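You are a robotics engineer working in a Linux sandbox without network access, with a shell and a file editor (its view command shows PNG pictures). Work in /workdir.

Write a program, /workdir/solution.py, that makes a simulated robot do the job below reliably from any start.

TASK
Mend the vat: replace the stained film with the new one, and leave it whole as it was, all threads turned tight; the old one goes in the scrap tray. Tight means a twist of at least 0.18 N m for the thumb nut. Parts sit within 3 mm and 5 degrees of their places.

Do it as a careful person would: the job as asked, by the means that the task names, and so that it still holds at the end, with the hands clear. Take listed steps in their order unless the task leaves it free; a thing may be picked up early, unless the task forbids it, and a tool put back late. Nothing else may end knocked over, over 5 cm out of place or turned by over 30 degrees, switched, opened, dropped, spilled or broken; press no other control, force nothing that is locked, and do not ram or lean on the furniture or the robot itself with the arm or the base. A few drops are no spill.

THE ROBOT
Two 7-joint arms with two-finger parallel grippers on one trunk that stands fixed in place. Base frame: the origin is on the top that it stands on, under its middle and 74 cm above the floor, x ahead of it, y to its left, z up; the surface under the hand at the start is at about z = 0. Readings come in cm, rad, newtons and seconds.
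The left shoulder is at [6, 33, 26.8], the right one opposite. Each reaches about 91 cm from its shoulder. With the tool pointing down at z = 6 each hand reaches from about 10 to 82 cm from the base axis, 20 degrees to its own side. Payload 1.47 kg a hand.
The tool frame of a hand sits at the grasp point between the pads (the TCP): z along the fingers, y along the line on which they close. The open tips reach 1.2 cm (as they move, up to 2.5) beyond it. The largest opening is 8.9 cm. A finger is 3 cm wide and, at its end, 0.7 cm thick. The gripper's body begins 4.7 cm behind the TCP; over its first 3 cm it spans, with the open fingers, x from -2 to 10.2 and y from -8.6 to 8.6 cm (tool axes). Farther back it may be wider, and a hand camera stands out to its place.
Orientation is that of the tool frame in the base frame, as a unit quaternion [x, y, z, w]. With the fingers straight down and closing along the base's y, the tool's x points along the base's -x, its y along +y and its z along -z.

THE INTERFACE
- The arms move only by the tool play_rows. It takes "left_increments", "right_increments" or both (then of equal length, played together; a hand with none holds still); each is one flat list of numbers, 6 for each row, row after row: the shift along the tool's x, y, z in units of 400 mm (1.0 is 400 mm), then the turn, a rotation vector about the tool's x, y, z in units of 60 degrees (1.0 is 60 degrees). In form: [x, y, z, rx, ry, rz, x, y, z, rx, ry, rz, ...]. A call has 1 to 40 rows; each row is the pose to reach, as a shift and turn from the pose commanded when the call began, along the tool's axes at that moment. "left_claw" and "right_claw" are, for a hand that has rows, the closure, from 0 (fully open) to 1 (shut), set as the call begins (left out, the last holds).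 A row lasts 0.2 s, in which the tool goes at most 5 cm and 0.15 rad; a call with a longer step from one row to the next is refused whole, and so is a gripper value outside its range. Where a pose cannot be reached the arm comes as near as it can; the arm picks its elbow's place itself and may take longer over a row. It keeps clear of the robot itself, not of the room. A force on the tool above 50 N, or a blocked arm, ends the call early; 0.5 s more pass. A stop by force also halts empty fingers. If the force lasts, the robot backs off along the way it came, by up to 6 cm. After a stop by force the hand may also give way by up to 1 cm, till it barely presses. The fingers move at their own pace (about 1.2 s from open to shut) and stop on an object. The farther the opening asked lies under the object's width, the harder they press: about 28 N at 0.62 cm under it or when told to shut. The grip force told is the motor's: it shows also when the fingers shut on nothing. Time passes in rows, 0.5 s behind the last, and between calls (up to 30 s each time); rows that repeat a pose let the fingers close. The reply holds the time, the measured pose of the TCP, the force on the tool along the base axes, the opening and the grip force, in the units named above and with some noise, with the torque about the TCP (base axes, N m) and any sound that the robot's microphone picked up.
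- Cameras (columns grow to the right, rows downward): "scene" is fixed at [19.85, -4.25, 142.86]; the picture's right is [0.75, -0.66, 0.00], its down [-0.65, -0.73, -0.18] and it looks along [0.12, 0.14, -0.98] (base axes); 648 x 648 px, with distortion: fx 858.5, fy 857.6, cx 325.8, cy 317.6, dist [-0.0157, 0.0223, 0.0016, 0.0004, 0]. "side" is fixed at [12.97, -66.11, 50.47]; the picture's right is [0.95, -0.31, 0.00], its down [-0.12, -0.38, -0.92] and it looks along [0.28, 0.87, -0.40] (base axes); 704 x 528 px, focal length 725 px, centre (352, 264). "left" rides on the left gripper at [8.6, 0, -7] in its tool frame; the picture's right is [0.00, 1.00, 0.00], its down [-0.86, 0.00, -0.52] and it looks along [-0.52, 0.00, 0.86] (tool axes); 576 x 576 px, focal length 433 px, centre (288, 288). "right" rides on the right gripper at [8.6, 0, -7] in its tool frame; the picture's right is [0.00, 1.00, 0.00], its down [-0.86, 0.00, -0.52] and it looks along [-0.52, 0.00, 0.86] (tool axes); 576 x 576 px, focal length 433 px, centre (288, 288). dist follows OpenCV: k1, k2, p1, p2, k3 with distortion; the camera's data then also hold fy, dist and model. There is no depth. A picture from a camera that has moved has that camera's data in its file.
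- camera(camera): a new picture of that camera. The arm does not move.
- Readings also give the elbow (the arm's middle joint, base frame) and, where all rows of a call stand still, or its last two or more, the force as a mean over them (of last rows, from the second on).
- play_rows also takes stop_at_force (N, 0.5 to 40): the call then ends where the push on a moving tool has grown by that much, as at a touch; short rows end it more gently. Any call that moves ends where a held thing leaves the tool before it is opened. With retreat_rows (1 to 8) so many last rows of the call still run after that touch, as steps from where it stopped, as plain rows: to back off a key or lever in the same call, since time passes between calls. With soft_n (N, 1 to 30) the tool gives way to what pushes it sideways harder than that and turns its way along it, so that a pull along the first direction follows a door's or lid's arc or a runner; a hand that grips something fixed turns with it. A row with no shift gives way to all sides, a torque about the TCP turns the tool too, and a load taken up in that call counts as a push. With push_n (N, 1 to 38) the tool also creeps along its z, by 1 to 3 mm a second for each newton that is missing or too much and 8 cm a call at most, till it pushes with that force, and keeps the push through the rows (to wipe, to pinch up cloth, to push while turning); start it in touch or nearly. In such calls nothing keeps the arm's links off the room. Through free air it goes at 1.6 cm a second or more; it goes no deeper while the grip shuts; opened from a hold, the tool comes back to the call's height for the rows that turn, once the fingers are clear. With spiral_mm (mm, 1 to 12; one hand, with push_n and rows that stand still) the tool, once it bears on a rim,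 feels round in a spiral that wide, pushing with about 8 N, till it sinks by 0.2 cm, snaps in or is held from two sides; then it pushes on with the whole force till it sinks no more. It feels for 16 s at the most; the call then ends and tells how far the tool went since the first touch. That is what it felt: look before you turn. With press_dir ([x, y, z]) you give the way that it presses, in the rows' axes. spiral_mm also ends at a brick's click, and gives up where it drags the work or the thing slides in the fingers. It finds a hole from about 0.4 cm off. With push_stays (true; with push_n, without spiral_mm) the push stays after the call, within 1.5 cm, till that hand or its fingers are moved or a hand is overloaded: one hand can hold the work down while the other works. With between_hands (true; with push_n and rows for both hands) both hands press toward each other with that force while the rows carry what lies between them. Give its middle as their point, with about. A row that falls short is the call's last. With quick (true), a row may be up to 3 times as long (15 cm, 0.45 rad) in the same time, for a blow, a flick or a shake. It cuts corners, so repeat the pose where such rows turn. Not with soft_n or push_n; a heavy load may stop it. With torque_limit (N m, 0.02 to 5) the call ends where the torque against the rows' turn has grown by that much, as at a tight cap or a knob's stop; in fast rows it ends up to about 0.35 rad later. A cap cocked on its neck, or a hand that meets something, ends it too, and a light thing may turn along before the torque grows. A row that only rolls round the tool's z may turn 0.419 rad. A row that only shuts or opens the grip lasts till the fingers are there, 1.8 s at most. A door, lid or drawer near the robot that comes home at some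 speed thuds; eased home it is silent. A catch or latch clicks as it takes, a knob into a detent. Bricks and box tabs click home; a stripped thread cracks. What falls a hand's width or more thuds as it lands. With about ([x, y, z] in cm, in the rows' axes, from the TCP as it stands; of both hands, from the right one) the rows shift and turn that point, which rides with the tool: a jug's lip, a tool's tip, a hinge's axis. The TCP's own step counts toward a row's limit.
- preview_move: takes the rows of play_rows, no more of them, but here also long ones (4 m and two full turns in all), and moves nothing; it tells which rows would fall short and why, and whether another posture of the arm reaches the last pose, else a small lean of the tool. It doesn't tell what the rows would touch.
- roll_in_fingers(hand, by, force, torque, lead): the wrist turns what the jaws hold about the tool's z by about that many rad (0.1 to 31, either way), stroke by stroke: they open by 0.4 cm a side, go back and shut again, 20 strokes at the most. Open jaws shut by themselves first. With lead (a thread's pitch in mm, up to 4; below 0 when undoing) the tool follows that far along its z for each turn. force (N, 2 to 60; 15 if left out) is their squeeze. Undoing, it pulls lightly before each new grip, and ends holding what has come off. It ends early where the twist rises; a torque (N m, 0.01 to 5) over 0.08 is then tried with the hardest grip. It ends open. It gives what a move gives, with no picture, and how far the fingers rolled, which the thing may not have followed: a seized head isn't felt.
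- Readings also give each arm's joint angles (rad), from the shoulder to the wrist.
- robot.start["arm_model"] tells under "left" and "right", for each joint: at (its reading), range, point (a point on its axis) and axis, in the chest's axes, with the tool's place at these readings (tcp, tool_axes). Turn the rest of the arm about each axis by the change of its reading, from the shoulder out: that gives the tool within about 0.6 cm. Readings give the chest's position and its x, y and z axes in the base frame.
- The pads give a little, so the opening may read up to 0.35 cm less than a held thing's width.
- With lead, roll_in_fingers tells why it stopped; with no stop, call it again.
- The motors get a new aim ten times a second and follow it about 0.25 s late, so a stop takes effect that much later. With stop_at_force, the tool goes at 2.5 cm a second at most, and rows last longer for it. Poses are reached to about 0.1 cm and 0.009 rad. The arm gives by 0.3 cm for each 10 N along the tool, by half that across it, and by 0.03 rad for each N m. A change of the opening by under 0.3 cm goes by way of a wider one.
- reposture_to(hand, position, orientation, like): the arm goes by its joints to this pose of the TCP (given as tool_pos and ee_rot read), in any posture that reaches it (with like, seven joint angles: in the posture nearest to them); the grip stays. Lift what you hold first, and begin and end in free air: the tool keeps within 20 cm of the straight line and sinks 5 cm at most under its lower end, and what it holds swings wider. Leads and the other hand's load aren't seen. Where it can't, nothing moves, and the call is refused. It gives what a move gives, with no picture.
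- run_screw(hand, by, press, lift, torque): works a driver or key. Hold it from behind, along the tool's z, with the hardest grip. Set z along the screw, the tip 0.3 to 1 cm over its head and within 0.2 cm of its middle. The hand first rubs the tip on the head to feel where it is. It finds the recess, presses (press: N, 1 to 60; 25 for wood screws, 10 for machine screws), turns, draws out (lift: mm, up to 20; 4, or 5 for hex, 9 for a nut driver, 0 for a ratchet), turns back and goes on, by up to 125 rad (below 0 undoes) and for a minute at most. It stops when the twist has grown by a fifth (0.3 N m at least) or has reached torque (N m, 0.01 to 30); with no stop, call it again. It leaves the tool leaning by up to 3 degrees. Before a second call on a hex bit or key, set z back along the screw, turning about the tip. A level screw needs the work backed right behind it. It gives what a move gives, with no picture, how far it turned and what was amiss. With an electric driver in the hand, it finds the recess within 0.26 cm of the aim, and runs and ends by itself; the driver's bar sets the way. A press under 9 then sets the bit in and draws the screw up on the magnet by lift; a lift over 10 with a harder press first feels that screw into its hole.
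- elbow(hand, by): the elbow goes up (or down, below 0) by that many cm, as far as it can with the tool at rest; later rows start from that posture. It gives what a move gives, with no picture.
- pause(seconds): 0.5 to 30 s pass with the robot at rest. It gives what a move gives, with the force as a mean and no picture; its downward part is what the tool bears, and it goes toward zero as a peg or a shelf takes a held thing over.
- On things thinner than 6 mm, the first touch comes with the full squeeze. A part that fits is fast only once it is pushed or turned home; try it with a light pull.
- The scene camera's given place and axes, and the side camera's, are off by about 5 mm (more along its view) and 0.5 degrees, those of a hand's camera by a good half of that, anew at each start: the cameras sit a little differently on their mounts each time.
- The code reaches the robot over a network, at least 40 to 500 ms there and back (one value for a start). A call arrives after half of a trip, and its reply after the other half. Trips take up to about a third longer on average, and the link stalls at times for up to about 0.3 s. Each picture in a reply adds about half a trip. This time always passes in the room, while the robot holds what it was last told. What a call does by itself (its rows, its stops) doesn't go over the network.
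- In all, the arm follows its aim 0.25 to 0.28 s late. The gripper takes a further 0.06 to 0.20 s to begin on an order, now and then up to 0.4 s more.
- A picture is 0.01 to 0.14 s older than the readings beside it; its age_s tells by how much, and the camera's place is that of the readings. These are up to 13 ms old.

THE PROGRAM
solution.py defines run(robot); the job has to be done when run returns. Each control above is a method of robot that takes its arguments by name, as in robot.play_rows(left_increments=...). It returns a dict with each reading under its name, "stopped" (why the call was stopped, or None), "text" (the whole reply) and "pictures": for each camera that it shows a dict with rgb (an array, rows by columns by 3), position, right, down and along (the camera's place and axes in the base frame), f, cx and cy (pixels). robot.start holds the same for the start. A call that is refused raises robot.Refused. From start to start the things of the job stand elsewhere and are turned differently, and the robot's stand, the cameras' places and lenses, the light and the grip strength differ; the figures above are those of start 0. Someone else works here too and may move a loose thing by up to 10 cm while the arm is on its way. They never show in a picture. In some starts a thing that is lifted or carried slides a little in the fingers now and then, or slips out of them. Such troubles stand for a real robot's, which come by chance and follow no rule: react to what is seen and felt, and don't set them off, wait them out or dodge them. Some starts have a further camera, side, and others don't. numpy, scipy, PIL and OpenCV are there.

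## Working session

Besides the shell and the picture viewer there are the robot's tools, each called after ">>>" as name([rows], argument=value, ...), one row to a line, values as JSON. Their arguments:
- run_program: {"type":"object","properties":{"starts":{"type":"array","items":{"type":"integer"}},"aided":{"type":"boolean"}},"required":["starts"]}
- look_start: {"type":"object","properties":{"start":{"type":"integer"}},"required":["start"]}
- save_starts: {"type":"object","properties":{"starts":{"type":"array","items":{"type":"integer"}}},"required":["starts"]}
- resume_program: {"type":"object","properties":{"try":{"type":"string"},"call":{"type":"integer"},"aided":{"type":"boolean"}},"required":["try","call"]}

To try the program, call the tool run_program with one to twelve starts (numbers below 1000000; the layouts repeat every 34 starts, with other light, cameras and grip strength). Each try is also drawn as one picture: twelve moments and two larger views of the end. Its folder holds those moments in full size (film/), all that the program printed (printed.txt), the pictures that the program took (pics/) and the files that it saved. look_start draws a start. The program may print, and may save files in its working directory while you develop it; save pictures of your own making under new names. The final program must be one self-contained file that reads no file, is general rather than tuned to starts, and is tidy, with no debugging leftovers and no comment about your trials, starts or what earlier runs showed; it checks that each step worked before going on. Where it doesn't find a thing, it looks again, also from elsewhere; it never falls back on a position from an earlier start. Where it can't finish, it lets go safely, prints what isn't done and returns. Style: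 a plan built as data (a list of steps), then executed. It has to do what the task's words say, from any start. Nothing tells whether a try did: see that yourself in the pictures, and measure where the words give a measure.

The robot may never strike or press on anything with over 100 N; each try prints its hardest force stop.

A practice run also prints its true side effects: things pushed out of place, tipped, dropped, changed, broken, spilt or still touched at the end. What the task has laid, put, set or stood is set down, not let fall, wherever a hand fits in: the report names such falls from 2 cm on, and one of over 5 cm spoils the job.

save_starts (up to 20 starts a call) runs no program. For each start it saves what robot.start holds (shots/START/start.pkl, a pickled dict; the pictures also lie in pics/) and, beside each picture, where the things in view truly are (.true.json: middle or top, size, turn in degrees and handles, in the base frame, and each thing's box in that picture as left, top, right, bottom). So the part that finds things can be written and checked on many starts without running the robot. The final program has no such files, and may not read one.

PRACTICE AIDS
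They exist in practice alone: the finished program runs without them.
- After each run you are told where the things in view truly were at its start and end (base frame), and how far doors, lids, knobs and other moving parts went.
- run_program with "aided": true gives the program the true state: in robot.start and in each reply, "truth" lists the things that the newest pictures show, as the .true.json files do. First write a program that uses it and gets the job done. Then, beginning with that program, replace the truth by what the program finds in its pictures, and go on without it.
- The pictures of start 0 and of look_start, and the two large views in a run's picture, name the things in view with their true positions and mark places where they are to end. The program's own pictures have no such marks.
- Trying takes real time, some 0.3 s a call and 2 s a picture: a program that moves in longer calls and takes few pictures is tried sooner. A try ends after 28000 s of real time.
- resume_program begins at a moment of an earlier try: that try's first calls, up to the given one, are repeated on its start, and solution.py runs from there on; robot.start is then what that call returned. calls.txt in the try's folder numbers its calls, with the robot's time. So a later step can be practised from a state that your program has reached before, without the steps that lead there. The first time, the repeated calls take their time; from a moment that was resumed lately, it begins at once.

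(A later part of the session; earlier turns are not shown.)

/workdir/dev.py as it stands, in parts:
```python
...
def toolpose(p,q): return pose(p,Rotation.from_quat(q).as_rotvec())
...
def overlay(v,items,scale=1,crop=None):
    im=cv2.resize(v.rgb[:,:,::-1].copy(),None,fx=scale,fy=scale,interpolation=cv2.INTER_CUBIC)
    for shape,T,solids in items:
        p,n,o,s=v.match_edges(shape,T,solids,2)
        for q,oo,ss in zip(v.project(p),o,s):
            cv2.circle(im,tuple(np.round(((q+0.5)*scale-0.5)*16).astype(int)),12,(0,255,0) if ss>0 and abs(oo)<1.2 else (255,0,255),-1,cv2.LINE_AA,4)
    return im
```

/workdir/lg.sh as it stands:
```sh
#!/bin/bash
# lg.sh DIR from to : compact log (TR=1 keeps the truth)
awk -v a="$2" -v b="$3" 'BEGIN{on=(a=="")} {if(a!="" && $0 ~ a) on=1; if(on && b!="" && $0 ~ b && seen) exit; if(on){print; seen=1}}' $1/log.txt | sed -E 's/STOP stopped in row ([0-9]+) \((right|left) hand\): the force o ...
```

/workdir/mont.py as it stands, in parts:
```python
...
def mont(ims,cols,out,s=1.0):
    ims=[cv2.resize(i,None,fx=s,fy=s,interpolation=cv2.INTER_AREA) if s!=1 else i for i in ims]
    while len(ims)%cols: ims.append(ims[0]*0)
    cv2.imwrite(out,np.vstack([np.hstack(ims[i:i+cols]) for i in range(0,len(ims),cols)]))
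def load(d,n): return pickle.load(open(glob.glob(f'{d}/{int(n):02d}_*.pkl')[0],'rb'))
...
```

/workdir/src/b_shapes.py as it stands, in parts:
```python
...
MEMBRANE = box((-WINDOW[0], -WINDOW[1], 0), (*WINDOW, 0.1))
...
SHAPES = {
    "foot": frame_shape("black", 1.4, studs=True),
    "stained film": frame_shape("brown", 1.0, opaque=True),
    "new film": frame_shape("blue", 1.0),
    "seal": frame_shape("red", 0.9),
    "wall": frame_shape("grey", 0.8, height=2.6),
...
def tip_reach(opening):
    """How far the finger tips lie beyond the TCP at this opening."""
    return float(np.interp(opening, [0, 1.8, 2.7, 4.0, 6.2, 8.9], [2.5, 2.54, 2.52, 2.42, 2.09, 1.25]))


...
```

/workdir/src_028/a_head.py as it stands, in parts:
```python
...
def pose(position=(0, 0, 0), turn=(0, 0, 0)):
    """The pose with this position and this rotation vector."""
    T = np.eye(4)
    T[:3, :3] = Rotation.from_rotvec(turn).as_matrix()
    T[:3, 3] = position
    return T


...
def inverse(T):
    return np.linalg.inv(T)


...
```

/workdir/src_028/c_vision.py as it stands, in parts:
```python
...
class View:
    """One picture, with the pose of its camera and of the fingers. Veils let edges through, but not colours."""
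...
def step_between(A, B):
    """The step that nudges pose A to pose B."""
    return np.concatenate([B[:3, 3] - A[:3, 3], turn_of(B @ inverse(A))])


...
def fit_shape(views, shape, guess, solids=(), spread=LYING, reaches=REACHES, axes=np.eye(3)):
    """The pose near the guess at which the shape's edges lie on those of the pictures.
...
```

```bash
cd /workdir && ./lg.sh runs/029_start110 "STEP put on the seal" "XXX" | head -120 | sed -E 's/ T \[[^]]*\]//; s/ J \[[^]]*\]//' | cut -c1-170
```

```text
STEP put on the seal
528.6 r play23  p [22.28,-51.69,29.88] psi -57.39 tilt 0.4 F [-0.2,-0.3,0.6] op 2.39/0
529.6 r play1  p [22.28,-51.68,29.86] psi -57.23 tilt 0.4 F [0.2,-0.7,-0.6] op 2.39/0
535.3 l play23 claw=0.74 p [42.78,26.17,11.64] psi -89.92 tilt 0.3 F [-0.2,0.3,-0.4] op 2.27/0
[pic 42 left]
sight seal <47.11 28.01 0.00 y90.2 t0.0> m0.99 n434 c0.99
537.4 l play2  p [42.74,26.17,8.83] psi -89.92 tilt 0.5 F [-0.8,-0.6,-0.2] op 2.27/0
540.7 l play12 force=4.0 p [42.97,26.25,3.01] psi -89.92 tilt 0.4 F [0.7,0.0,-0.4] op 2.27/0
541.9 l play2  p [42.86,26.16,2.69] psi -89.35 tilt 0.1 F [-0.2,-0.1,-0.5] op 2.27/0
543.5 l play1 claw=1.0 p [42.87,26.15,2.7] psi -89.35 tilt 0.2 F [0.2,-0.1,1.1] op 0.87/27
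545.1 l play4 force=9.0 p [42.85,26.24,4.16] psi -89.35 tilt 0.2 F [0.1,-0.5,-0.5] op 0.87/27
[pic 43 left]
held seal <47.04 28.14 1.57 y90.8 t0.2> m0.91 n251 c0.98 (-0.04 0.04 -0.11 | 0.09 0.22 -0.63)
550.0 l play17  p [18.81,-13.05,9.17] psi -79.20 tilt 0.2 F [-0.1,-0.3,-0.8] op 0.87/28
[pic 44 left]
held seal <22.58 -10.45 6.57 y101.0 t0.2> m0.91 n245 c0.98 (0.02 0.01 0.01 | -0.01 -0.04 -0.02)
sight foot <22.80 -10.50 0.00 y101.4 t0.0> m0.86 n383 c0.97
foot alone <22.80 -10.49 0.00 y101.3 t0.0> m0.78 n183 c0.88 (0.00 0.01 0.00 | 0.00 -0.00 -0.15)
551.9 l play2  p [19.16,-13.01,7.95] psi -78.72 tilt 0.2 F [0.6,0.2,-1.1] op 0.87/28
553.1 l play2  p [19.06,-13.15,7.94] psi -78.72 tilt 0.5 F [0.3,-0.8,-0.8] op 0.87/28
557.7 l play23 force=2.5 p [18.96,-13.19,5.94] psi -78.72 tilt 0.3 F [0.0,0.0,0.2] op 0.87/28 TOUCH r19
562.9 l play22 push_n=2 p [19.01,-13.14,5.32] psi -78.97 tilt 0.2 F [-0.9,0.3,-1.0] op 0.92/27
insert 1.53 (-0.03 -0.03 0.91 | -0.15 -0.26 -0.09)
565.5 l play12 force=2.5 p [19.0,-13.15,4.49] psi -79.13 tilt 0.1 F [-0.8,-1.2,0.3] op 0.92/27 TOUCH r9
570.7 l play22 push_n=2 p [19.05,-13.12,4.49] psi -78.88 tilt 0.3 F [-0.8,0.8,1.0] op 0.92/27
insert 0.08 (0.01 -0.01 0.08 | -0.27 0.14 -0.00)
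572.1 l play1 claw=0.74 p [19.05,-13.11,4.49] psi -78.88 tilt 0.3 F [-0.3,0.5,0.3] op 2.36/0
573.7 l play4  p [19.26,-13.18,13.66] psi -78.88 tilt 0.3 F [-0.5,-0.1,-0.3] op 2.36/0
[pic 45 left]
sight foot <22.87 -10.47 0.00 y101.4 t0.0> m0.89 n1128 c0.98
seated <22.86 -10.50 1.87 y101.4 t0.3> m0.97 n438 c0.99 (-0.02 -0.03 0.07 | -0.24 -0.18 0.02)
STEP put on the wall
580.7 l play23  p [21.59,52.0,29.88] psi 57.39 tilt 0.3 F [-1.4,-0.4,-1.0] op 2.36/0
581.9 l play2  p [21.62,51.96,29.96] psi 57.49 tilt 0.2 F [0.3,-0.2,0.1] op 2.36/0
588.0 r play23 claw=0.75 p [29.93,20.1,12.8] psi -5.96 tilt 0.3 F [0.2,-0.8,-0.3] op 2.19/0
589.6 r play4 claw=0.75 p [29.96,26.85,12.05] psi -0.23 tilt 0.2 F [-0.4,0.9,-0.1] op 2.19/0
[pic 46 right]
sight wall <28.02 31.19 0.00 y-0.2 t0.0> m0.76 n409 c0.99
591.8 r play2  p [29.77,26.93,8.74] psi -0.23 tilt 0.0 F [0.3,0.7,0.4] op 2.19/0
595.0 r play12 force=4.0 p [29.82,27.21,3.07] psi -0.23 tilt 0.0 F [-0.7,0.8,-0.3] op 2.19/0
596.3 r play2  p [29.83,27.08,2.93] psi -0.23 tilt 0.1 F [0.8,0.7,-0.5] op 2.19/0
597.5 r play2  p [29.87,26.9,2.96] psi -0.23 tilt 0.1 F [0.5,0.2,-0.2] op 2.19/0
598.6 r play2  p [29.73,26.97,3.03] psi -0.23 tilt 0.1 F [-0.4,-0.3,-0.9] op 2.19/0
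599.8 r play2  p [29.73,26.94,2.91] psi -0.23 tilt 0.0 F [0.2,-0.4,0.3] op 2.19/0
601.0 r play2  p [29.74,26.94,2.91] psi -0.23 tilt 0.1 F [0.3,-1.0,-0.4] op 2.19/0
602.2 r play2  p [29.82,26.96,2.85] psi -0.23 tilt 0.5 F [0.1,0.2,0.0] op 2.19/0
603.8 r play1 claw=1.0 p [29.82,26.95,2.86] psi -0.23 tilt 0.5 F [-0.1,-0.4,-0.2] op 0.82/27
605.5 r play4 force=9.0 p [29.99,27.01,4.55] psi -0.23 tilt 0.4 F [0.6,-0.4,-2.9] op 0.82/27
[pic 47 right]
held wall <28.18 31.16 1.71 y-0.3 t0.4> m0.67 n172 c0.94 (-0.01 0.09 -0.01 | -0.29 0.21 0.07)
613.8 r play17  p [26.35,-7.73,9.33] psi 101.12 tilt 0.2 F [0.1,-1.2,-3.3] op 0.82/28
[pic 48 right]
held wall <22.66 -10.26 6.21 y100.9 t2.1> m0.77 n179 c0.83 (0.07 0.04 0.30 | -0.42 1.93 0.22)
sight foot <22.82 -10.38 0.00 y100.9 t0.0> m0.50 n536 c0.99
search <22.83 -10.37 0.00 y100.9 t0.0> m0.50 n537 c0.98
TROUBLE the foot is not where it was
618.8 r play6 force=15.0 p [26.35,-7.85,12.08] psi 101.61 tilt 0.2 F [0.4,0.7,-3.1] op 0.82/27
621.8 r play9  p [26.54,-5.77,16.9] psi 53.23 tilt 0.5 F [0.2,0.3,-2.7] op 0.82/27
[pic 49 right]
sight foot <22.83 -10.42 0.00 y101.4 t0.0> m0.80 n682 c0.97
625.3 r play9  p [26.57,-7.65,9.6] psi 101.44 tilt 2.0 F [0.0,0.5,-3.0] op 0.82/28
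[pic 50 right]
held wall <22.88 -10.28 6.57 y101.2 t0.3> m0.85 n179 c0.83 (0.03 0.01 0.02 | -0.15 0.17 -0.07)
sight foot <22.84 -10.41 0.00 y101.0 t0.0> m0.65 n564 c0.99
search <22.84 -10.40 0.00 y101.0 t0.0> m0.66 n565 c0.99
foot alone <22.85 -10.39 0.00 y101.2 t0.0> m0.58 n173 c0.97 (0.02 0.02 0.00 | 0.00 -0.00 0.23)
630.5 r play2  p [26.42,-7.84,8.55] psi 101.44 tilt 2.4 F [-0.1,0.0,-2.4] op 0.82/27
631.7 r play2  p [26.51,-7.71,8.32] psi 101.44 tilt 2.2 F [-0.1,-0.6,-3.3] op 0.82/27
635.5 r play23 force=2.5 p [26.53,-7.63,6.74] psi 101.44 tilt 2.4 F [0.1,-1.2,-2.8] op 0.82/28 TOUCH r15
640.8 r play22 push_n=2 p [26.54,-7.78,6.29] psi 101.27 tilt 2.3 F [-0.7,0.8,0.1] op 0.82/27
insert 1.01 (0.01 -0.03 0.56 | -0.06 0.13 -0.12)
642.2 r play9 force=2.5 p [26.53,-7.78,6.26] psi 101.12 tilt 2.4 F [-0.1,1.0,-3.2] op 0.82/27 TOUCH r3
647.6 r play22 push_n=2 p [26.5,-7.77,6.29] psi 101.60 tilt 2.1 F [-1.5,0.6,0.4] op 0.82/28
insert 0.53 (-0.03 -0.02 0.56 | 0.18 0.24 0.20)
648.9 r play9 force=2.5 p [26.5,-7.76,6.27] psi 101.59 tilt 2.1 F [-0.1,-0.5,-3.0] op 0.82/28 TOUCH r2
654.1 r play22 push_n=2 p [26.54,-7.72,6.24] psi 101.28 tilt 2.1 F [0.2,-0.4,-0.5] op 0.82/27
insert 0.54 (0.01 0.03 0.51 | 0.14 -0.18 -0.12)
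655.1 r play9 force=2.5 p [26.52,-7.76,6.25] psi 101.12 tilt 2.1 F [-0.8,-0.8,-2.0] op 0.82/27 TOUCH r1
660.3 r play22 push_n=2 p [26.57,-7.75,6.24] psi 101.44 tilt 2.1 F [-1.3,0.0,0.5] op 0.82/28
insert 0.52 (0.04 -0.00 0.51 | 0.12 -0.02 0.04)
661.5 r play9 force=2.5 p [26.55,-7.73,6.25] psi 101.28 tilt 2.0 F [0.6,-0.1,-2.1] op 0.82/27 TOUCH r2
666.7 r play22 push_n=2 p [26.54,-7.71,6.24] psi 101.76 tilt 2.1 F [-0.7,-0.6,-2.0] op 0.82/28
insert 0.52 (0.01 0.04 0.51 | 0.14 -0.17 0.37)
668.3 r play9 force=2.5 p [26.54,-7.72,6.24] psi 101.76 tilt 2.1 F [0.3,-0.2,-3.7] op 0.82/28 TOUCH r3
673.5 r play22 push_n=2 p [26.52,-7.81,6.25] psi 101.27 tilt 2.3 F [-1.3,1.1,-0.8] op 0.82/28
insert 0.51 (-0.01 -0.06 0.52 | -0.00 0.38 -0.13)
674.6 r play9 force=2.5 p [26.52,-7.82,6.26] psi 101.27 tilt 2.2 F [0.0,0.9,-3.3] op 0.82/27 TOUCH r2
679.8 r play22 push_n=2 p [26.52,-7.77,6.25] psi 101.44 tilt 2.3 F [-0.1,-0.4,-0.3] op 0.82/28
insert 0.53 (-0.01 -0.02 0.52 | -0.04 -0.03 0.04)
681.1 r play9 force=2.5 p [26.51,-7.78,6.25] psi 101.44 tilt 2.3 F [0.1,0.8,-3.2] op 0.82/28 TOUCH r2
686.3 r play22 push_n=2 p [26.47,-7.68,6.22] psi 101.28 tilt 2.4 F [1.5,-1.3,-0.5] op 0.82/28
insert 0.52 (-0.06 0.07 0.49 | -0.19 -0.21 -0.12)
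TROUBLE the wall sticks on the studs
689.5 r play12 force=15.0 p [26.59,-7.74,11.95] psi 101.27 tilt 2.3 F [-0.1,-0.6,-2.3] op 0.82/28
693.8 r play16  p [29.69,27.07,6.91] psi 0.34 tilt 2.2 F [-0.9,0.1,-3.2] op 0.82/28
[pic 51 right]
held wall <27.70 31.18 3.47 y0.4 t0.4> m0.81 n196 c0.91 (-0.09 -0.00 0.41 | 0.20 0.34 -0.21)
697.2 r play6 force=4.0 p [29.99,26.78,4.16] psi -0.12 tilt 2.7 F [0.4,-0.1,-2.6] op 0.82/27
699.6 r play13 force=2.0 p [30.02,26.92,3.55] psi -0.12 tilt 2.5 F [-0.5,0.7,-1.7] op 0.82/27 TOUCH r8
700.9 r play1 claw=0.75 p [30.03,26.94,3.57] psi -0.12 tilt 2.5 F [0.9,0.7,0.2] op 2.26/0
702.5 r play4  p [30.28,26.91,12.77] psi -0.12 tilt 2.5 F [-0.9,1.2,0.0] op 2.26/0
[pic 52 right]
sight wall <28.06 31.17 0.00 y-0.1 t0.0> m0.84 n414 c0.99
705.5 r play3 claw=0.75 p [29.92,27.02,11.75] psi 0.23 tilt 0.1 F [0.4,-0.2,0.6] op 2.26/0
[pic 53 right]
sight wall <28.07 31.18 0.00 y-0.0 t0.0> m0.73 n407 c0.99
search <28.07 31.18 0.00 y-0.0 t0.0> m0.72 n407 c0.99
708.7 r play2  p [29.63,26.9,8.82] psi -0.23 tilt 0.1 F [0.4,-0.3,0.4] op 2.26/0
711.9 r play12 force=4.0 p [30.18,26.89,3.21] psi -0.23 tilt 0.0 F [1.2,0.1,1.0] op 2.26/0
713.1 r play2  p [29.84,27.05,3.0] psi 0.34 tilt 0.1 F [-0.2,-0.6,0.5] op 2.26/0
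714.4 r play2  p [29.88,26.95,2.91] psi -0.23 tilt 0.1 F [-0.7,-0.2,0.2] op 2.26/0
715.9 r play1 claw=1.0 p [29.87,26.95,2.9] psi -0.23 tilt 0.1 F [0.6,-0.5,-0.5] op 0.80/27
717.7 r play4 force=9.0 p [29.82,26.87,4.34] psi -0.11 tilt 0.3 F [-0.5,0.5,-2.9] op 0.80/28
[pic 54 right]
held wall <28.14 31.03 1.54 y-0.2 t0.4> m0.72 n164 c0.94 (0.12 0.05 -0.11 | 0.42 0.10 0.28)
722.9 r play17  p [26.59,-7.62,9.69] psi 101.12 tilt 0.5 F [0.0,-0.5,-3.1] op 0.80/28
[pic 55 right]
held wall <22.84 -9.68 7.22 y100.7 t3.1> m0.46 n144 c0.83 (0.38 0.08 -0.34 | -0.84 -3.26 0.25)
sight foot <22.75 -10.38 0.00 y101.2 t0.0> m0.56 n452 c0.94
search <22.75 -10.37 0.00 y101.3 t0.0> m0.55 n452 c0.94
```

View /workdir/runs/029_start110/film.png

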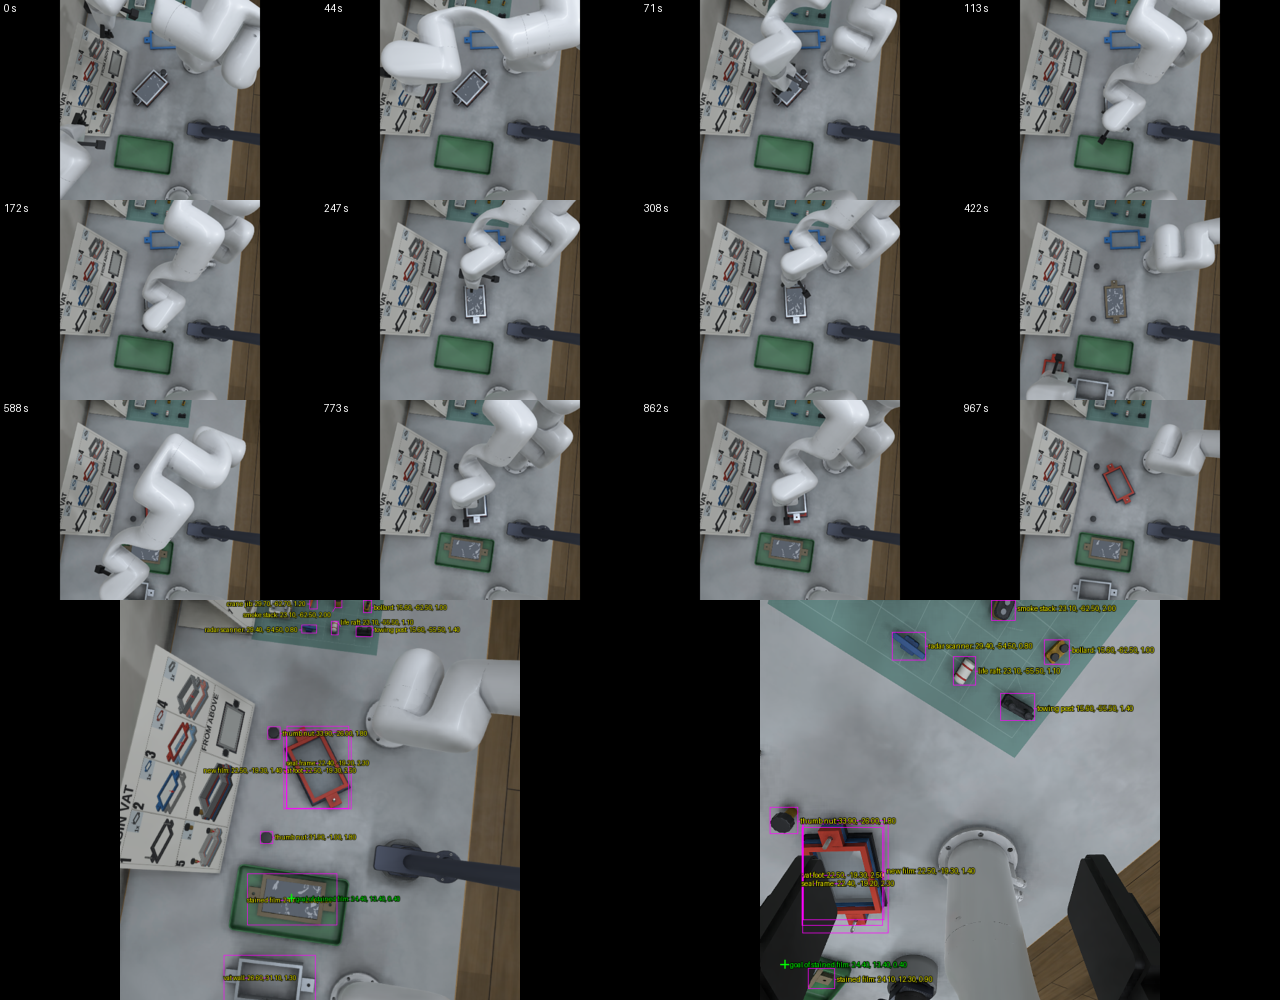

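```bash
cd /workdir && cat dev.py; cat mont.py; python3 mont.py runs/029_start110 2 1.0 47 48 54 55
```

```text
import glob,pickle,sys,os
for f in sorted(glob.glob('/workdir/src/[a-z]_*.py')): exec(compile(open(f).read(),f,'exec'))
from mont import mont,load
np.set_printoptions(precision=3,suppress=True,linewidth=200)
def toolpose(p,q): return pose(p,Rotation.from_quat(q).as_rotvec())
def vw(d,n,mount=None):
    o=load(d,n); v=View(o['pic'],mount,toolpose(o['p'],o['q']),o['op']); v.truth=o['truth']; return v
TN={'foot':'vat foot','seal':'seal frame','wall':'vat wall','new film':'new film','stained film':'stained film','tray':'scrap tray'}
def tpose(truth,name,k=0):
    t=[t for t in truth if t['name']==TN.get(name,'thumb nut') and 'centre' in t][k]
    return flat(t['centre'][0],t['centre'][1],t['foot_top_z'][0],np.radians(t['yaw']))
def desc(T): return '%.3f %.3f %.3f yaw %.2f tilt %.2f'%(*T[:3,3],np.degrees(yaw_of(T)),np.degrees(min(tilt_of(T),np.pi-tilt_of(T))))
def overlay(v,items,scale=1,crop=None):
    im=cv2.resize(v.rgb[:,:,::-1].copy(),None,fx=scale,fy=scale,interpolation=cv2.INTER_CUBIC)
    for shape,T,solids in items:
        p,n,o,s=v.match_edges(shape,T,solids,2)
        for q,oo,ss in zip(v.project(p),o,s):
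            cv2.circle(im,tuple(np.round(((q+0.5)*scale-0.5)*16).astype(int)),12,(0,255,0) if ss>0 and abs(oo)<1.2 else (255,0,255),-1,cv2.LINE_AA,4)
    return im
import pickle,cv2,numpy as np,glob,sys
def mont(ims,cols,out,s=1.0):
    ims=[cv2.resize(i,None,fx=s,fy=s,interpolation=cv2.INTER_AREA) if s!=1 else i for i in ims]
    while len(ims)%cols: ims.append(ims[0]*0)
    cv2.imwrite(out,np.vstack([np.hstack(ims[i:i+cols]) for i in range(0,len(ims),cols)]))
def load(d,n): return pickle.load(open(glob.glob(f'{d}/{int(n):02d}_*.pkl')[0],'rb'))
if __name__=='__main__':
    d=sys.argv[1]; ims=[]
    for n in sys.argv[4:]:
        im=load(d,n)['pic']['rgb'][:,:,::-1].copy(); cv2.putText(im,n,(5,25),0,0.8,(0,0,255),2); ims.append(im)
    mont(ims,int(sys.argv[2]),'v/a.jpg',float(sys.argv[3]))
```

View /workdir/v/a.jpg

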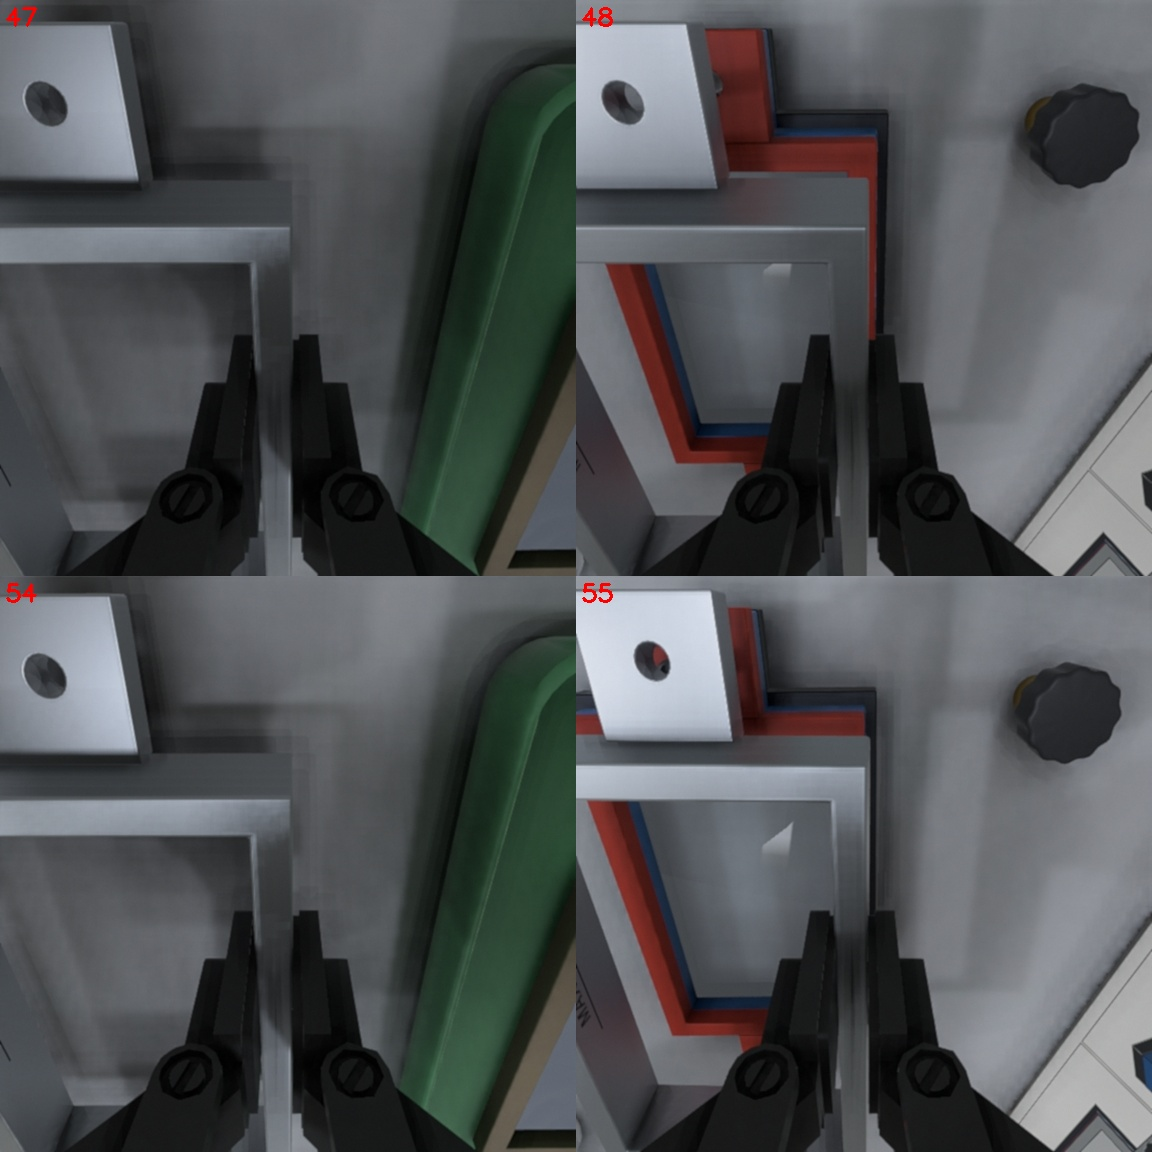

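```bash
cd /workdir && ./lg.sh runs/029_start110 "STEP take off the wall" "STEP take off the seal" | grep -E "held|sight|TOUCH" | sed -E 's/ T \[[^]]*\]//; s/ J \[[^]]*\]//'; echo; ./lg.sh runs/029_start110 "pic 55" "XXX" | grep -vE "play(2|9|22) " | sed -E 's/ T \[[^]]*\]//; s/ J \[[^]]*\]//' | cut -c1-140 | head -120
```

```text
sight foot <22.84 -10.46 0.00 y101.4 t0.0> m0.74 n1146 c0.99
held wall <23.01 -10.46 6.58 y101.5 t0.5> m0.71 n166 c0.82 (0.00 0.04 -0.04 | -0.33 -0.02 0.10)
sight foot <22.83 -10.43 0.00 y101.0 t0.0> m0.67 n486 c0.99
held wall <28.10 31.00 3.98 y0.2 t0.1> m0.77 n166 c0.88 (-0.04 0.02 -0.06 | 0.13 0.22 -0.11)
357.8 r play13 force=2.0 p [29.78,26.92,3.03] psi -0.23 tilt 0.3 F [-0.5,0.0,-1.8] op 0.79/28 TOUCH r8
sight wall <28.00 31.17 0.00 y-0.3 t0.0> m0.78 n409 c0.99

[pic 55 right]
held wall <22.84 -9.68 7.22 y100.7 t3.1> m0.46 n144 c0.83 (0.38 0.08 -0.34 | -0.84 -3.26 0.25)
sight foot <22.75 -10.38 0.00 y101.2 t0.0> m0.56 n452 c0.94
search <22.75 -10.37 0.00 y101.3 t0.0> m0.55 n452 c0.94
foot alone <22.79 -10.39 0.00 y101.4 t0.0> m0.47 n175 c0.97 (0.04 -0.02 0.00 | 0.00 -0.00 0.20)
729.9 r play3  p [26.63,-8.37,7.85] psi 101.46 tilt 3.3 F [-1.4,4.3,-2.5] op 0.80/28
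735.0 r play23 force=2.5 p [26.48,-8.46,7.65] psi 101.87 tilt 2.9 F [0.7,0.7,-3.1] op 0.80/28 TOUCH r4
insert 2.46 (-0.06 -0.01 1.51 | -0.44 -0.14 0.02)
741.6 r play17 force=2.5 p [26.48,-8.43,6.66] psi 101.70 tilt 2.7 F [0.1,-0.2,-2.8] op 0.80/27 TOUCH r3
insert 1.47 (0.05 -0.01 1.51 | 0.13 0.57 -0.13)
748.1 r play17 force=2.5 p [26.58,-8.41,6.72] psi 101.56 tilt 3.6 F [-0.8,-0.9,-2.1] op 0.80/27 TOUCH r2
insert 1.53 (0.05 0.02 1.41 | -0.05 -0.02 -0.05)
754.8 r play16 force=2.5 p [26.57,-8.38,6.58] psi 101.54 tilt 3.0 F [-1.2,0.8,-1.4] op 0.80/28 TOUCH r3
insert 1.39 (0.02 -0.02 1.40 | 0.02 0.08 -0.30)
761.4 r play16 force=2.5 p [26.55,-8.42,6.58] psi 101.30 tilt 3.4 F [0.7,1.3,-2.3] op 0.80/28 TOUCH r3
insert 1.39 (0.04 -0.01 1.38 | 0.10 0.15 0.11)
767.8 r play16 force=2.5 p [26.56,-8.4,6.58] psi 101.87 tilt 3.4 F [-0.8,0.9,-1.7] op 0.80/28 TOUCH r2
insert 1.39 (-0.03 -0.04 1.36 | 0.11 -0.00 -0.06)
774.4 r play16 force=2.5 p [26.49,-8.45,6.57] psi 101.62 tilt 3.5 F [-1.1,-0.1,-2.7] op 0.80/27 TOUCH r3
insert 1.38 (-0.02 -0.05 1.35 | 0.20 -0.07 -0.06)
780.9 r play16 force=2.5 p [26.5,-8.45,6.55] psi 101.54 tilt 3.5 F [-0.2,-0.1,-3.2] op 0.80/27 TOUCH r2
insert 1.36 (-0.00 0.01 1.35 | 0.11 -0.00 0.02)
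TROUBLE the wall sticks on the studs
789.0 r play11 force=15.0 p [26.59,-8.36,11.97] psi 102.03 tilt 3.1 F [-0.1,-0.5,-2.3] op 0.80/27
790.8 r play3  p [26.38,-8.37,9.09] psi 101.55 tilt 3.2 F [-0.2,-0.3,-2.5] op 0.80/27
[pic 56 right]
held wall <22.42 -9.40 6.76 y101.2 t2.4> m0.55 n121 c0.83 (0.96 0.02 -0.10 | 1.75 1.63 0.07)
sight foot <22.72 -10.63 0.00 y101.5 t0.0> m0.51 n487 c0.96
search <22.72 -10.63 0.00 y101.6 t0.0> m0.53 n480 c0.96
foot alone <22.74 -10.64 0.00 y101.8 t0.0> m0.48 n168 c0.97 (0.02 -0.01 0.00 | 0.00 -0.00 0.24)
799.5 r play3  p [26.85,-9.19,8.57] psi 101.58 tilt 3.0 F [0.8,3.2,9.6] op 0.84/27
806.7 r play23 force=2.5 p [26.83,-9.32,7.57] psi 101.85 tilt 1.7 F [2.5,-0.3,4.7] op 1.17/27 TOUCH r8
insert 2.42 (-0.30 -0.25 3.71 | -0.49 0.14 -0.08)
813.2 r play23 force=2.5 p [26.27,-9.8,8.87] psi 101.84 tilt 1.7 F [-0.3,-0.1,-3.0] op 0.79/27 TOUCH r2
insert 3.72 (0.04 0.03 3.79 | 0.15 0.21 -0.16)
819.8 r play23 force=2.5 p [26.64,-9.51,8.91] psi 101.75 tilt 2.1 F [0.5,0.2,-2.2] op 0.79/27 TOUCH r3
insert 3.76 (0.04 -0.00 3.76 | -0.12 -0.31 0.24)
826.5 r play23 force=2.5 p [26.63,-9.53,8.9] psi 102.16 tilt 2.2 F [-0.3,0.0,-1.8] op 0.79/27 TOUCH r3
insert 3.75 (-0.06 -0.03 3.77 | 0.10 -0.04 -0.24)
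833.0 r play23 force=2.5 p [26.5,-9.56,8.9] psi 101.67 tilt 2.2 F [-0.8,0.2,-2.5] op 0.79/28 TOUCH r3
insert 3.75 (-0.06 -0.05 3.74 | -0.10 0.26 -0.07)
839.5 r play23 force=2.5 p [26.57,-9.56,8.89] psi 101.84 tilt 2.0 F [0.8,0.1,-3.7] op 0.79/28 TOUCH r2
insert 3.74 (0.06 -0.01 3.74 | -0.07 -0.07 0.40)
846.0 r play23 force=2.5 p [26.64,-9.54,8.88] psi 102.32 tilt 2.1 F [-0.3,0.7,-2.6] op 0.79/27 TOUCH r2
insert 3.73 (0.10 -0.02 3.76 | 0.11 -0.20 -0.17)
852.5 r play23 force=2.5 p [26.69,-9.52,8.92] psi 101.74 tilt 2.3 F [0.6,0.4,-2.1] op 0.79/27 TOUCH r2
insert 3.77 (0.02 -0.01 3.76 | 0.13 0.37 0.16)
TROUBLE the wall sticks on the studs
860.0 r play7 force=15.0 p [26.6,-9.5,11.91] psi 102.00 tilt 2.1 F [-0.1,-0.3,-3.4] op 0.79/27
861.7 r play3  p [26.7,-9.52,9.01] psi 102.00 tilt 2.2 F [-0.1,-0.6,-3.4] op 0.79/27
[pic 57 right]
held wall <23.02 -11.52 6.66 y101.7 t0.5> m0.51 n130 c0.85 (-0.90 0.00 -0.14 | -0.30 -0.32 -0.08)
sight foot <22.70 -10.66 0.00 y101.5 t0.0> m0.50 n428 c0.96
search <22.70 -10.65 0.00 y101.5 t0.0> m0.50 n428 c0.96
TROUBLE the foot is not where it was
869.4 r play6 force=15.0 p [26.52,-9.5,12.05] psi 102.00 tilt 2.2 F [0.4,0.0,-2.5] op 0.79/27
[pic 58 right]
sight foot <22.68 -10.68 0.00 y101.9 t0.0> m0.79 n663 c0.94
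search <22.68 -10.68 0.00 y101.9 t0.0> m0.79 n663 c0.94
877.4 r play12  p [29.36,26.82,6.35] psi 0.44 tilt 1.9 F [0.2,-0.6,-2.7] op 0.79/27
[pic 59 right]
held wall <29.44 30.86 3.77 y0.1 t6.6> m0.46 n132 c0.87 (1.30 -0.01 0.30 | 0.13 6.97 0.16)
882.7 r play7 force=4.0 p [28.6,27.03,4.55] psi 0.02 tilt 2.6 F [-0.9,-0.5,-2.5] op 0.79/28 TOUCH r6
TROUBLE the right hand met something on its way down
886.5 r play15 force=15.0 p [28.63,27.11,12.02] psi 0.14 tilt 2.9 F [-0.2,0.1,-2.0] op 0.79/27
889.2 r play7  p [29.14,17.39,16.84] psi 34.69 tilt 0.2 F [0.1,-0.6,-2.1] op 0.79/28
[pic 60 right]
sight tray <24.39 14.36 0.00 y0.4 t0.0> m0.30 n164 c0.68
search <24.42 13.33 -0.00 y0.0 t0.0> m0.58 n165 c0.97
893.0 r play8  p [37.5,0.78,17.03] psi 16.44 tilt 0.5 F [0.2,0.3,-2.8] op 0.79/28
[pic 61 right]
sight first nut <31.94 -0.95 0.00 y45.0 t0.0> m0.72 n41 c0.85
search None
896.5 r play8  p [29.29,16.45,17.18] psi 34.08 tilt 0.3 F [0.4,-0.4,-3.0] op 0.79/27
[pic 62 right]
sight stained film <24.10 13.32 0.40 y179.6 t0.0> m0.40 n327 c0.37
search <24.09 12.34 0.40 y-0.3 t0.0> m0.79 n305 c0.94
901.1 r play12  p [26.74,-9.32,9.12] psi 101.90 tilt 4.8 F [-0.9,5.2,-2.7] op 0.79/28
[pic 63 right]
held wall <22.89 -10.69 6.50 y101.1 t3.8> m0.43 n143 c0.90 (-0.38 -0.02 0.08 | 0.40 3.39 0.36)
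sight foot <22.54 -10.83 0.00 y102.4 t0.0> m0.07 n400 c0.30
search <22.59 -14.92 0.00 y109.4 t0.0> m0.60 n350 c0.80
TROUBLE the foot is not where it was
908.5 r play6 force=15.0 p [26.5,-9.47,11.87] psi 102.15 tilt 5.3 F [0.1,0.3,-2.6] op 0.79/27
912.5 r play14  p [28.4,-8.71,17.1] psi 19.00 tilt 0.1 F [0.3,0.0,-3.0] op 0.79/28
[pic 64 right]
sight foot <22.68 -10.92 0.00 y101.9 t0.0> m0.16 n853 c0.22
search <22.66 -15.00 0.00 y109.9 t0.0> m0.83 n899 c0.98
919.2 r play15  p [26.02,-13.01,9.03] psi 110.52 tilt 7.8 F [-2.0,4.4,-3.1] op 0.79/27
[pic 65 right]
held wall <22.30 -14.56 6.17 y109.8 t0.8> m0.40 n138 c0.88 (0.55 0.00 0.16 | 0.66 -0.50 -0.25)
sight foot <22.66 -15.17 0.00 y109.7 t0.0> m0.03 n422 c0.12
search <22.44 -19.17 0.00 y122.8 t0.0> m0.44 n410 c0.60
TROUBLE the foot is not where it was
926.3 r play6 force=15.0 p [26.07,-12.95,12.04] psi 110.85 tilt 8.6 F [-0.1,-0.8,-2.5] op 0.79/28
930.6 r play16  p [28.48,-13.75,16.87] psi 12.97 tilt 0.3 F [-0.4,-0.1,-2.1] op 0.79/28
[pic 66 right]
sight foot <22.68 -15.21 0.00 y109.2 t0.0> m0.12 n953 c0.13
search <22.43 -19.22 0.00 y124.0 t0.0> m0.80 n839 c0.96
937.4 r play15  p [28.31,27.11,6.95] psi 0.60 tilt 8.0 F [-0.1,0.5,-2.3] op 0.79/27
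[pic 67 right]
held wall <27.50 31.10 4.03 y0.0 t2.2> m0.41 n150 c0.91 (-0.61 -0.01 0.10 | -0.70 1.91 0.08)
942.7 r play7 force=4.0 p [28.63,27.01,5.03] psi 0.60 tilt 9.2 F [0.1,0.0,-3.6] op 0.79/28 TOUCH r6
944.1 r play11 force=3.0 p [28.61,26.96,4.88] psi 0.71 tilt 9.1 F [-0.1,-0.6,-2.9] op 0.79/27 TOUCH r3
945.5 r play1 claw=0.75 p [28.61,26.99,4.89] psi 0.60 tilt 9.1 F [0.3,-0.9,0.1] op 2.18/0
947.2 r play4  p [29.88,27.35,13.8] psi 0.59 tilt 9.1 F [-0.1,-1.2,0.0] op 2.18/0
948.6 r play1 claw=0.61 p [29.99,27.38,13.73] psi 0.60 tilt 9.1 F [1.0,0.5,-0.3] op 3.49/0
949.6 r play1 force=15.0 p [29.99,27.38,13.74] psi 0.60 tilt 9.1 F [-0.2,-0.4,0.2] op 3.49/0
952.3 r play8 claw=0.0 p [27.56,15.51,25.92] psi 33.87 tilt 13.9 F [0.3,-0.3,0.0] op 8.86/0
[pic 68 right]
sight tray <24.42 13.24 -0.00 y-0.6 t0.0> m0.67 n232 c0.99
search <24.43 13.67 -0.00 y-0.3 t0.0> m0.71 n232 c1.00
956.1 r play8 claw=0.0 p [40.88,1.79,24.03] psi 16.69 tilt 2.9 F [0.6,-0.9,-0.5] op 8.86/0
[pic 69 right]
sight first nut <31.86 -0.88 0.00 y45.0 t0.0> m0.91 n130 c0.88
search <31.86 -0.88 0.00 y-0.0 t0.0> m0.91 n134 c0.87
960.6 r play8 claw=0.0 p [27.03,14.22,25.62] psi 33.89 tilt 14.6 F [0.6,-0.4,-0.1] op 8.86/0
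[pic 70 right]
sight stained film <24.06 12.37 0.40 y179.8 t0.0> m0.98 n509 c0.99
```

```bash
cd /workdir && cat > t20.py <<'P'
from dev import *
import time
def hv(d,n):
    o=load(d,n); tool=toolpose(o['p'],o['q'])
    v=View(o['pic'],o['mount'],tool,o['op'],[(tool@o['grip'],MEMBRANE[None])] if o['load']=='new film' else []); return o,tool,v
def f6(s): return '(%.2f %.2f %.2f | %.1f %.1f %.1f)'%(*s[:3],*np.degrees(s[3:]))
if __name__=='__main__':
    d=sys.argv[1]; ims=[]; g0=None
    for n in sys.argv[2:]:
        o,tool,v=hv(d,n); shape=SHAPES[o['load']]
        if g0 is None: g0=o['grip']
        pads=pose((0,0,tip_reach(o['op'])-0.3)); fits=[]
        for x,z,p in itertools.product(np.linspace(-1.5,1.5,7),(0,0.5,1),np.linspace(-0.24,0.24,9)):
            fits.append(fit_shape([v],shape,tool@pads@pose((x,0,z),(0,p,0))@inverse(pads)@g0,(),np.array([0.5,0.03,0.5,0.03,0.1,0.005]),axes=tool[:3,:3]))
        fits.sort(key=lambda f:-f.matched)
        print(n,[('%.2f'%f.matched,f6(step_between(g0,inverse(tool)@f.pose))) for f in fits[:3]], sum(f.matched>fits[0].matched-0.05 for f in fits))
        ims.append(overlay(v,[(shape,fits[0].pose,())]))
    mont(ims,3,'v/a.jpg',0.8)
P
OMP_NUM_THREADS=1 python3 t20.py runs/029_start110 54 55 56 57 59 63
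```

```text
54 [('0.67', '(0.08 0.04 -0.07 | 0.7 -0.2 0.3)'), ('0.64', '(0.08 0.05 -0.12 | 0.4 0.3 0.3)'), ('0.53', '(1.68 0.05 -0.13 | 0.5 0.5 0.4)')] 2
55 [('0.81', '(0.18 0.15 0.88 | -1.2 -1.9 0.6)'), ('0.80', '(0.18 0.15 0.88 | -1.2 -1.9 0.6)'), ('0.78', '(0.18 0.15 0.86 | -1.6 -1.9 0.5)')] 3
56 [('0.76', '(0.15 0.11 0.77 | -0.2 -3.0 0.4)'), ('0.75', '(0.14 0.11 0.77 | -0.2 -3.1 0.4)'), ('0.74', '(0.15 0.11 0.77 | -0.2 -3.0 0.4)')] 3
57 [('0.79', '(0.21 0.09 0.68 | -0.2 -1.2 0.3)'), ('0.79', '(0.21 0.09 0.68 | -0.2 -1.2 0.3)'), ('0.78', '(0.21 0.09 0.69 | -0.2 -1.2 0.3)')] 4
59 [('0.78', '(0.18 0.07 1.20 | -0.3 0.5 0.3)'), ('0.76', '(0.23 0.08 1.21 | -0.3 0.3 0.2)'), ('0.65', '(0.95 0.07 1.20 | -0.3 0.5 0.2)')] 2
63 [('0.73', '(0.32 0.09 1.25 | -0.6 1.2 0.4)'), ('0.54', '(-0.51 0.06 1.32 | -0.2 0.7 0.2)'), ('0.53', '(0.07 0.06 1.32 | -0.1 0.9 0.3)')] 1
```

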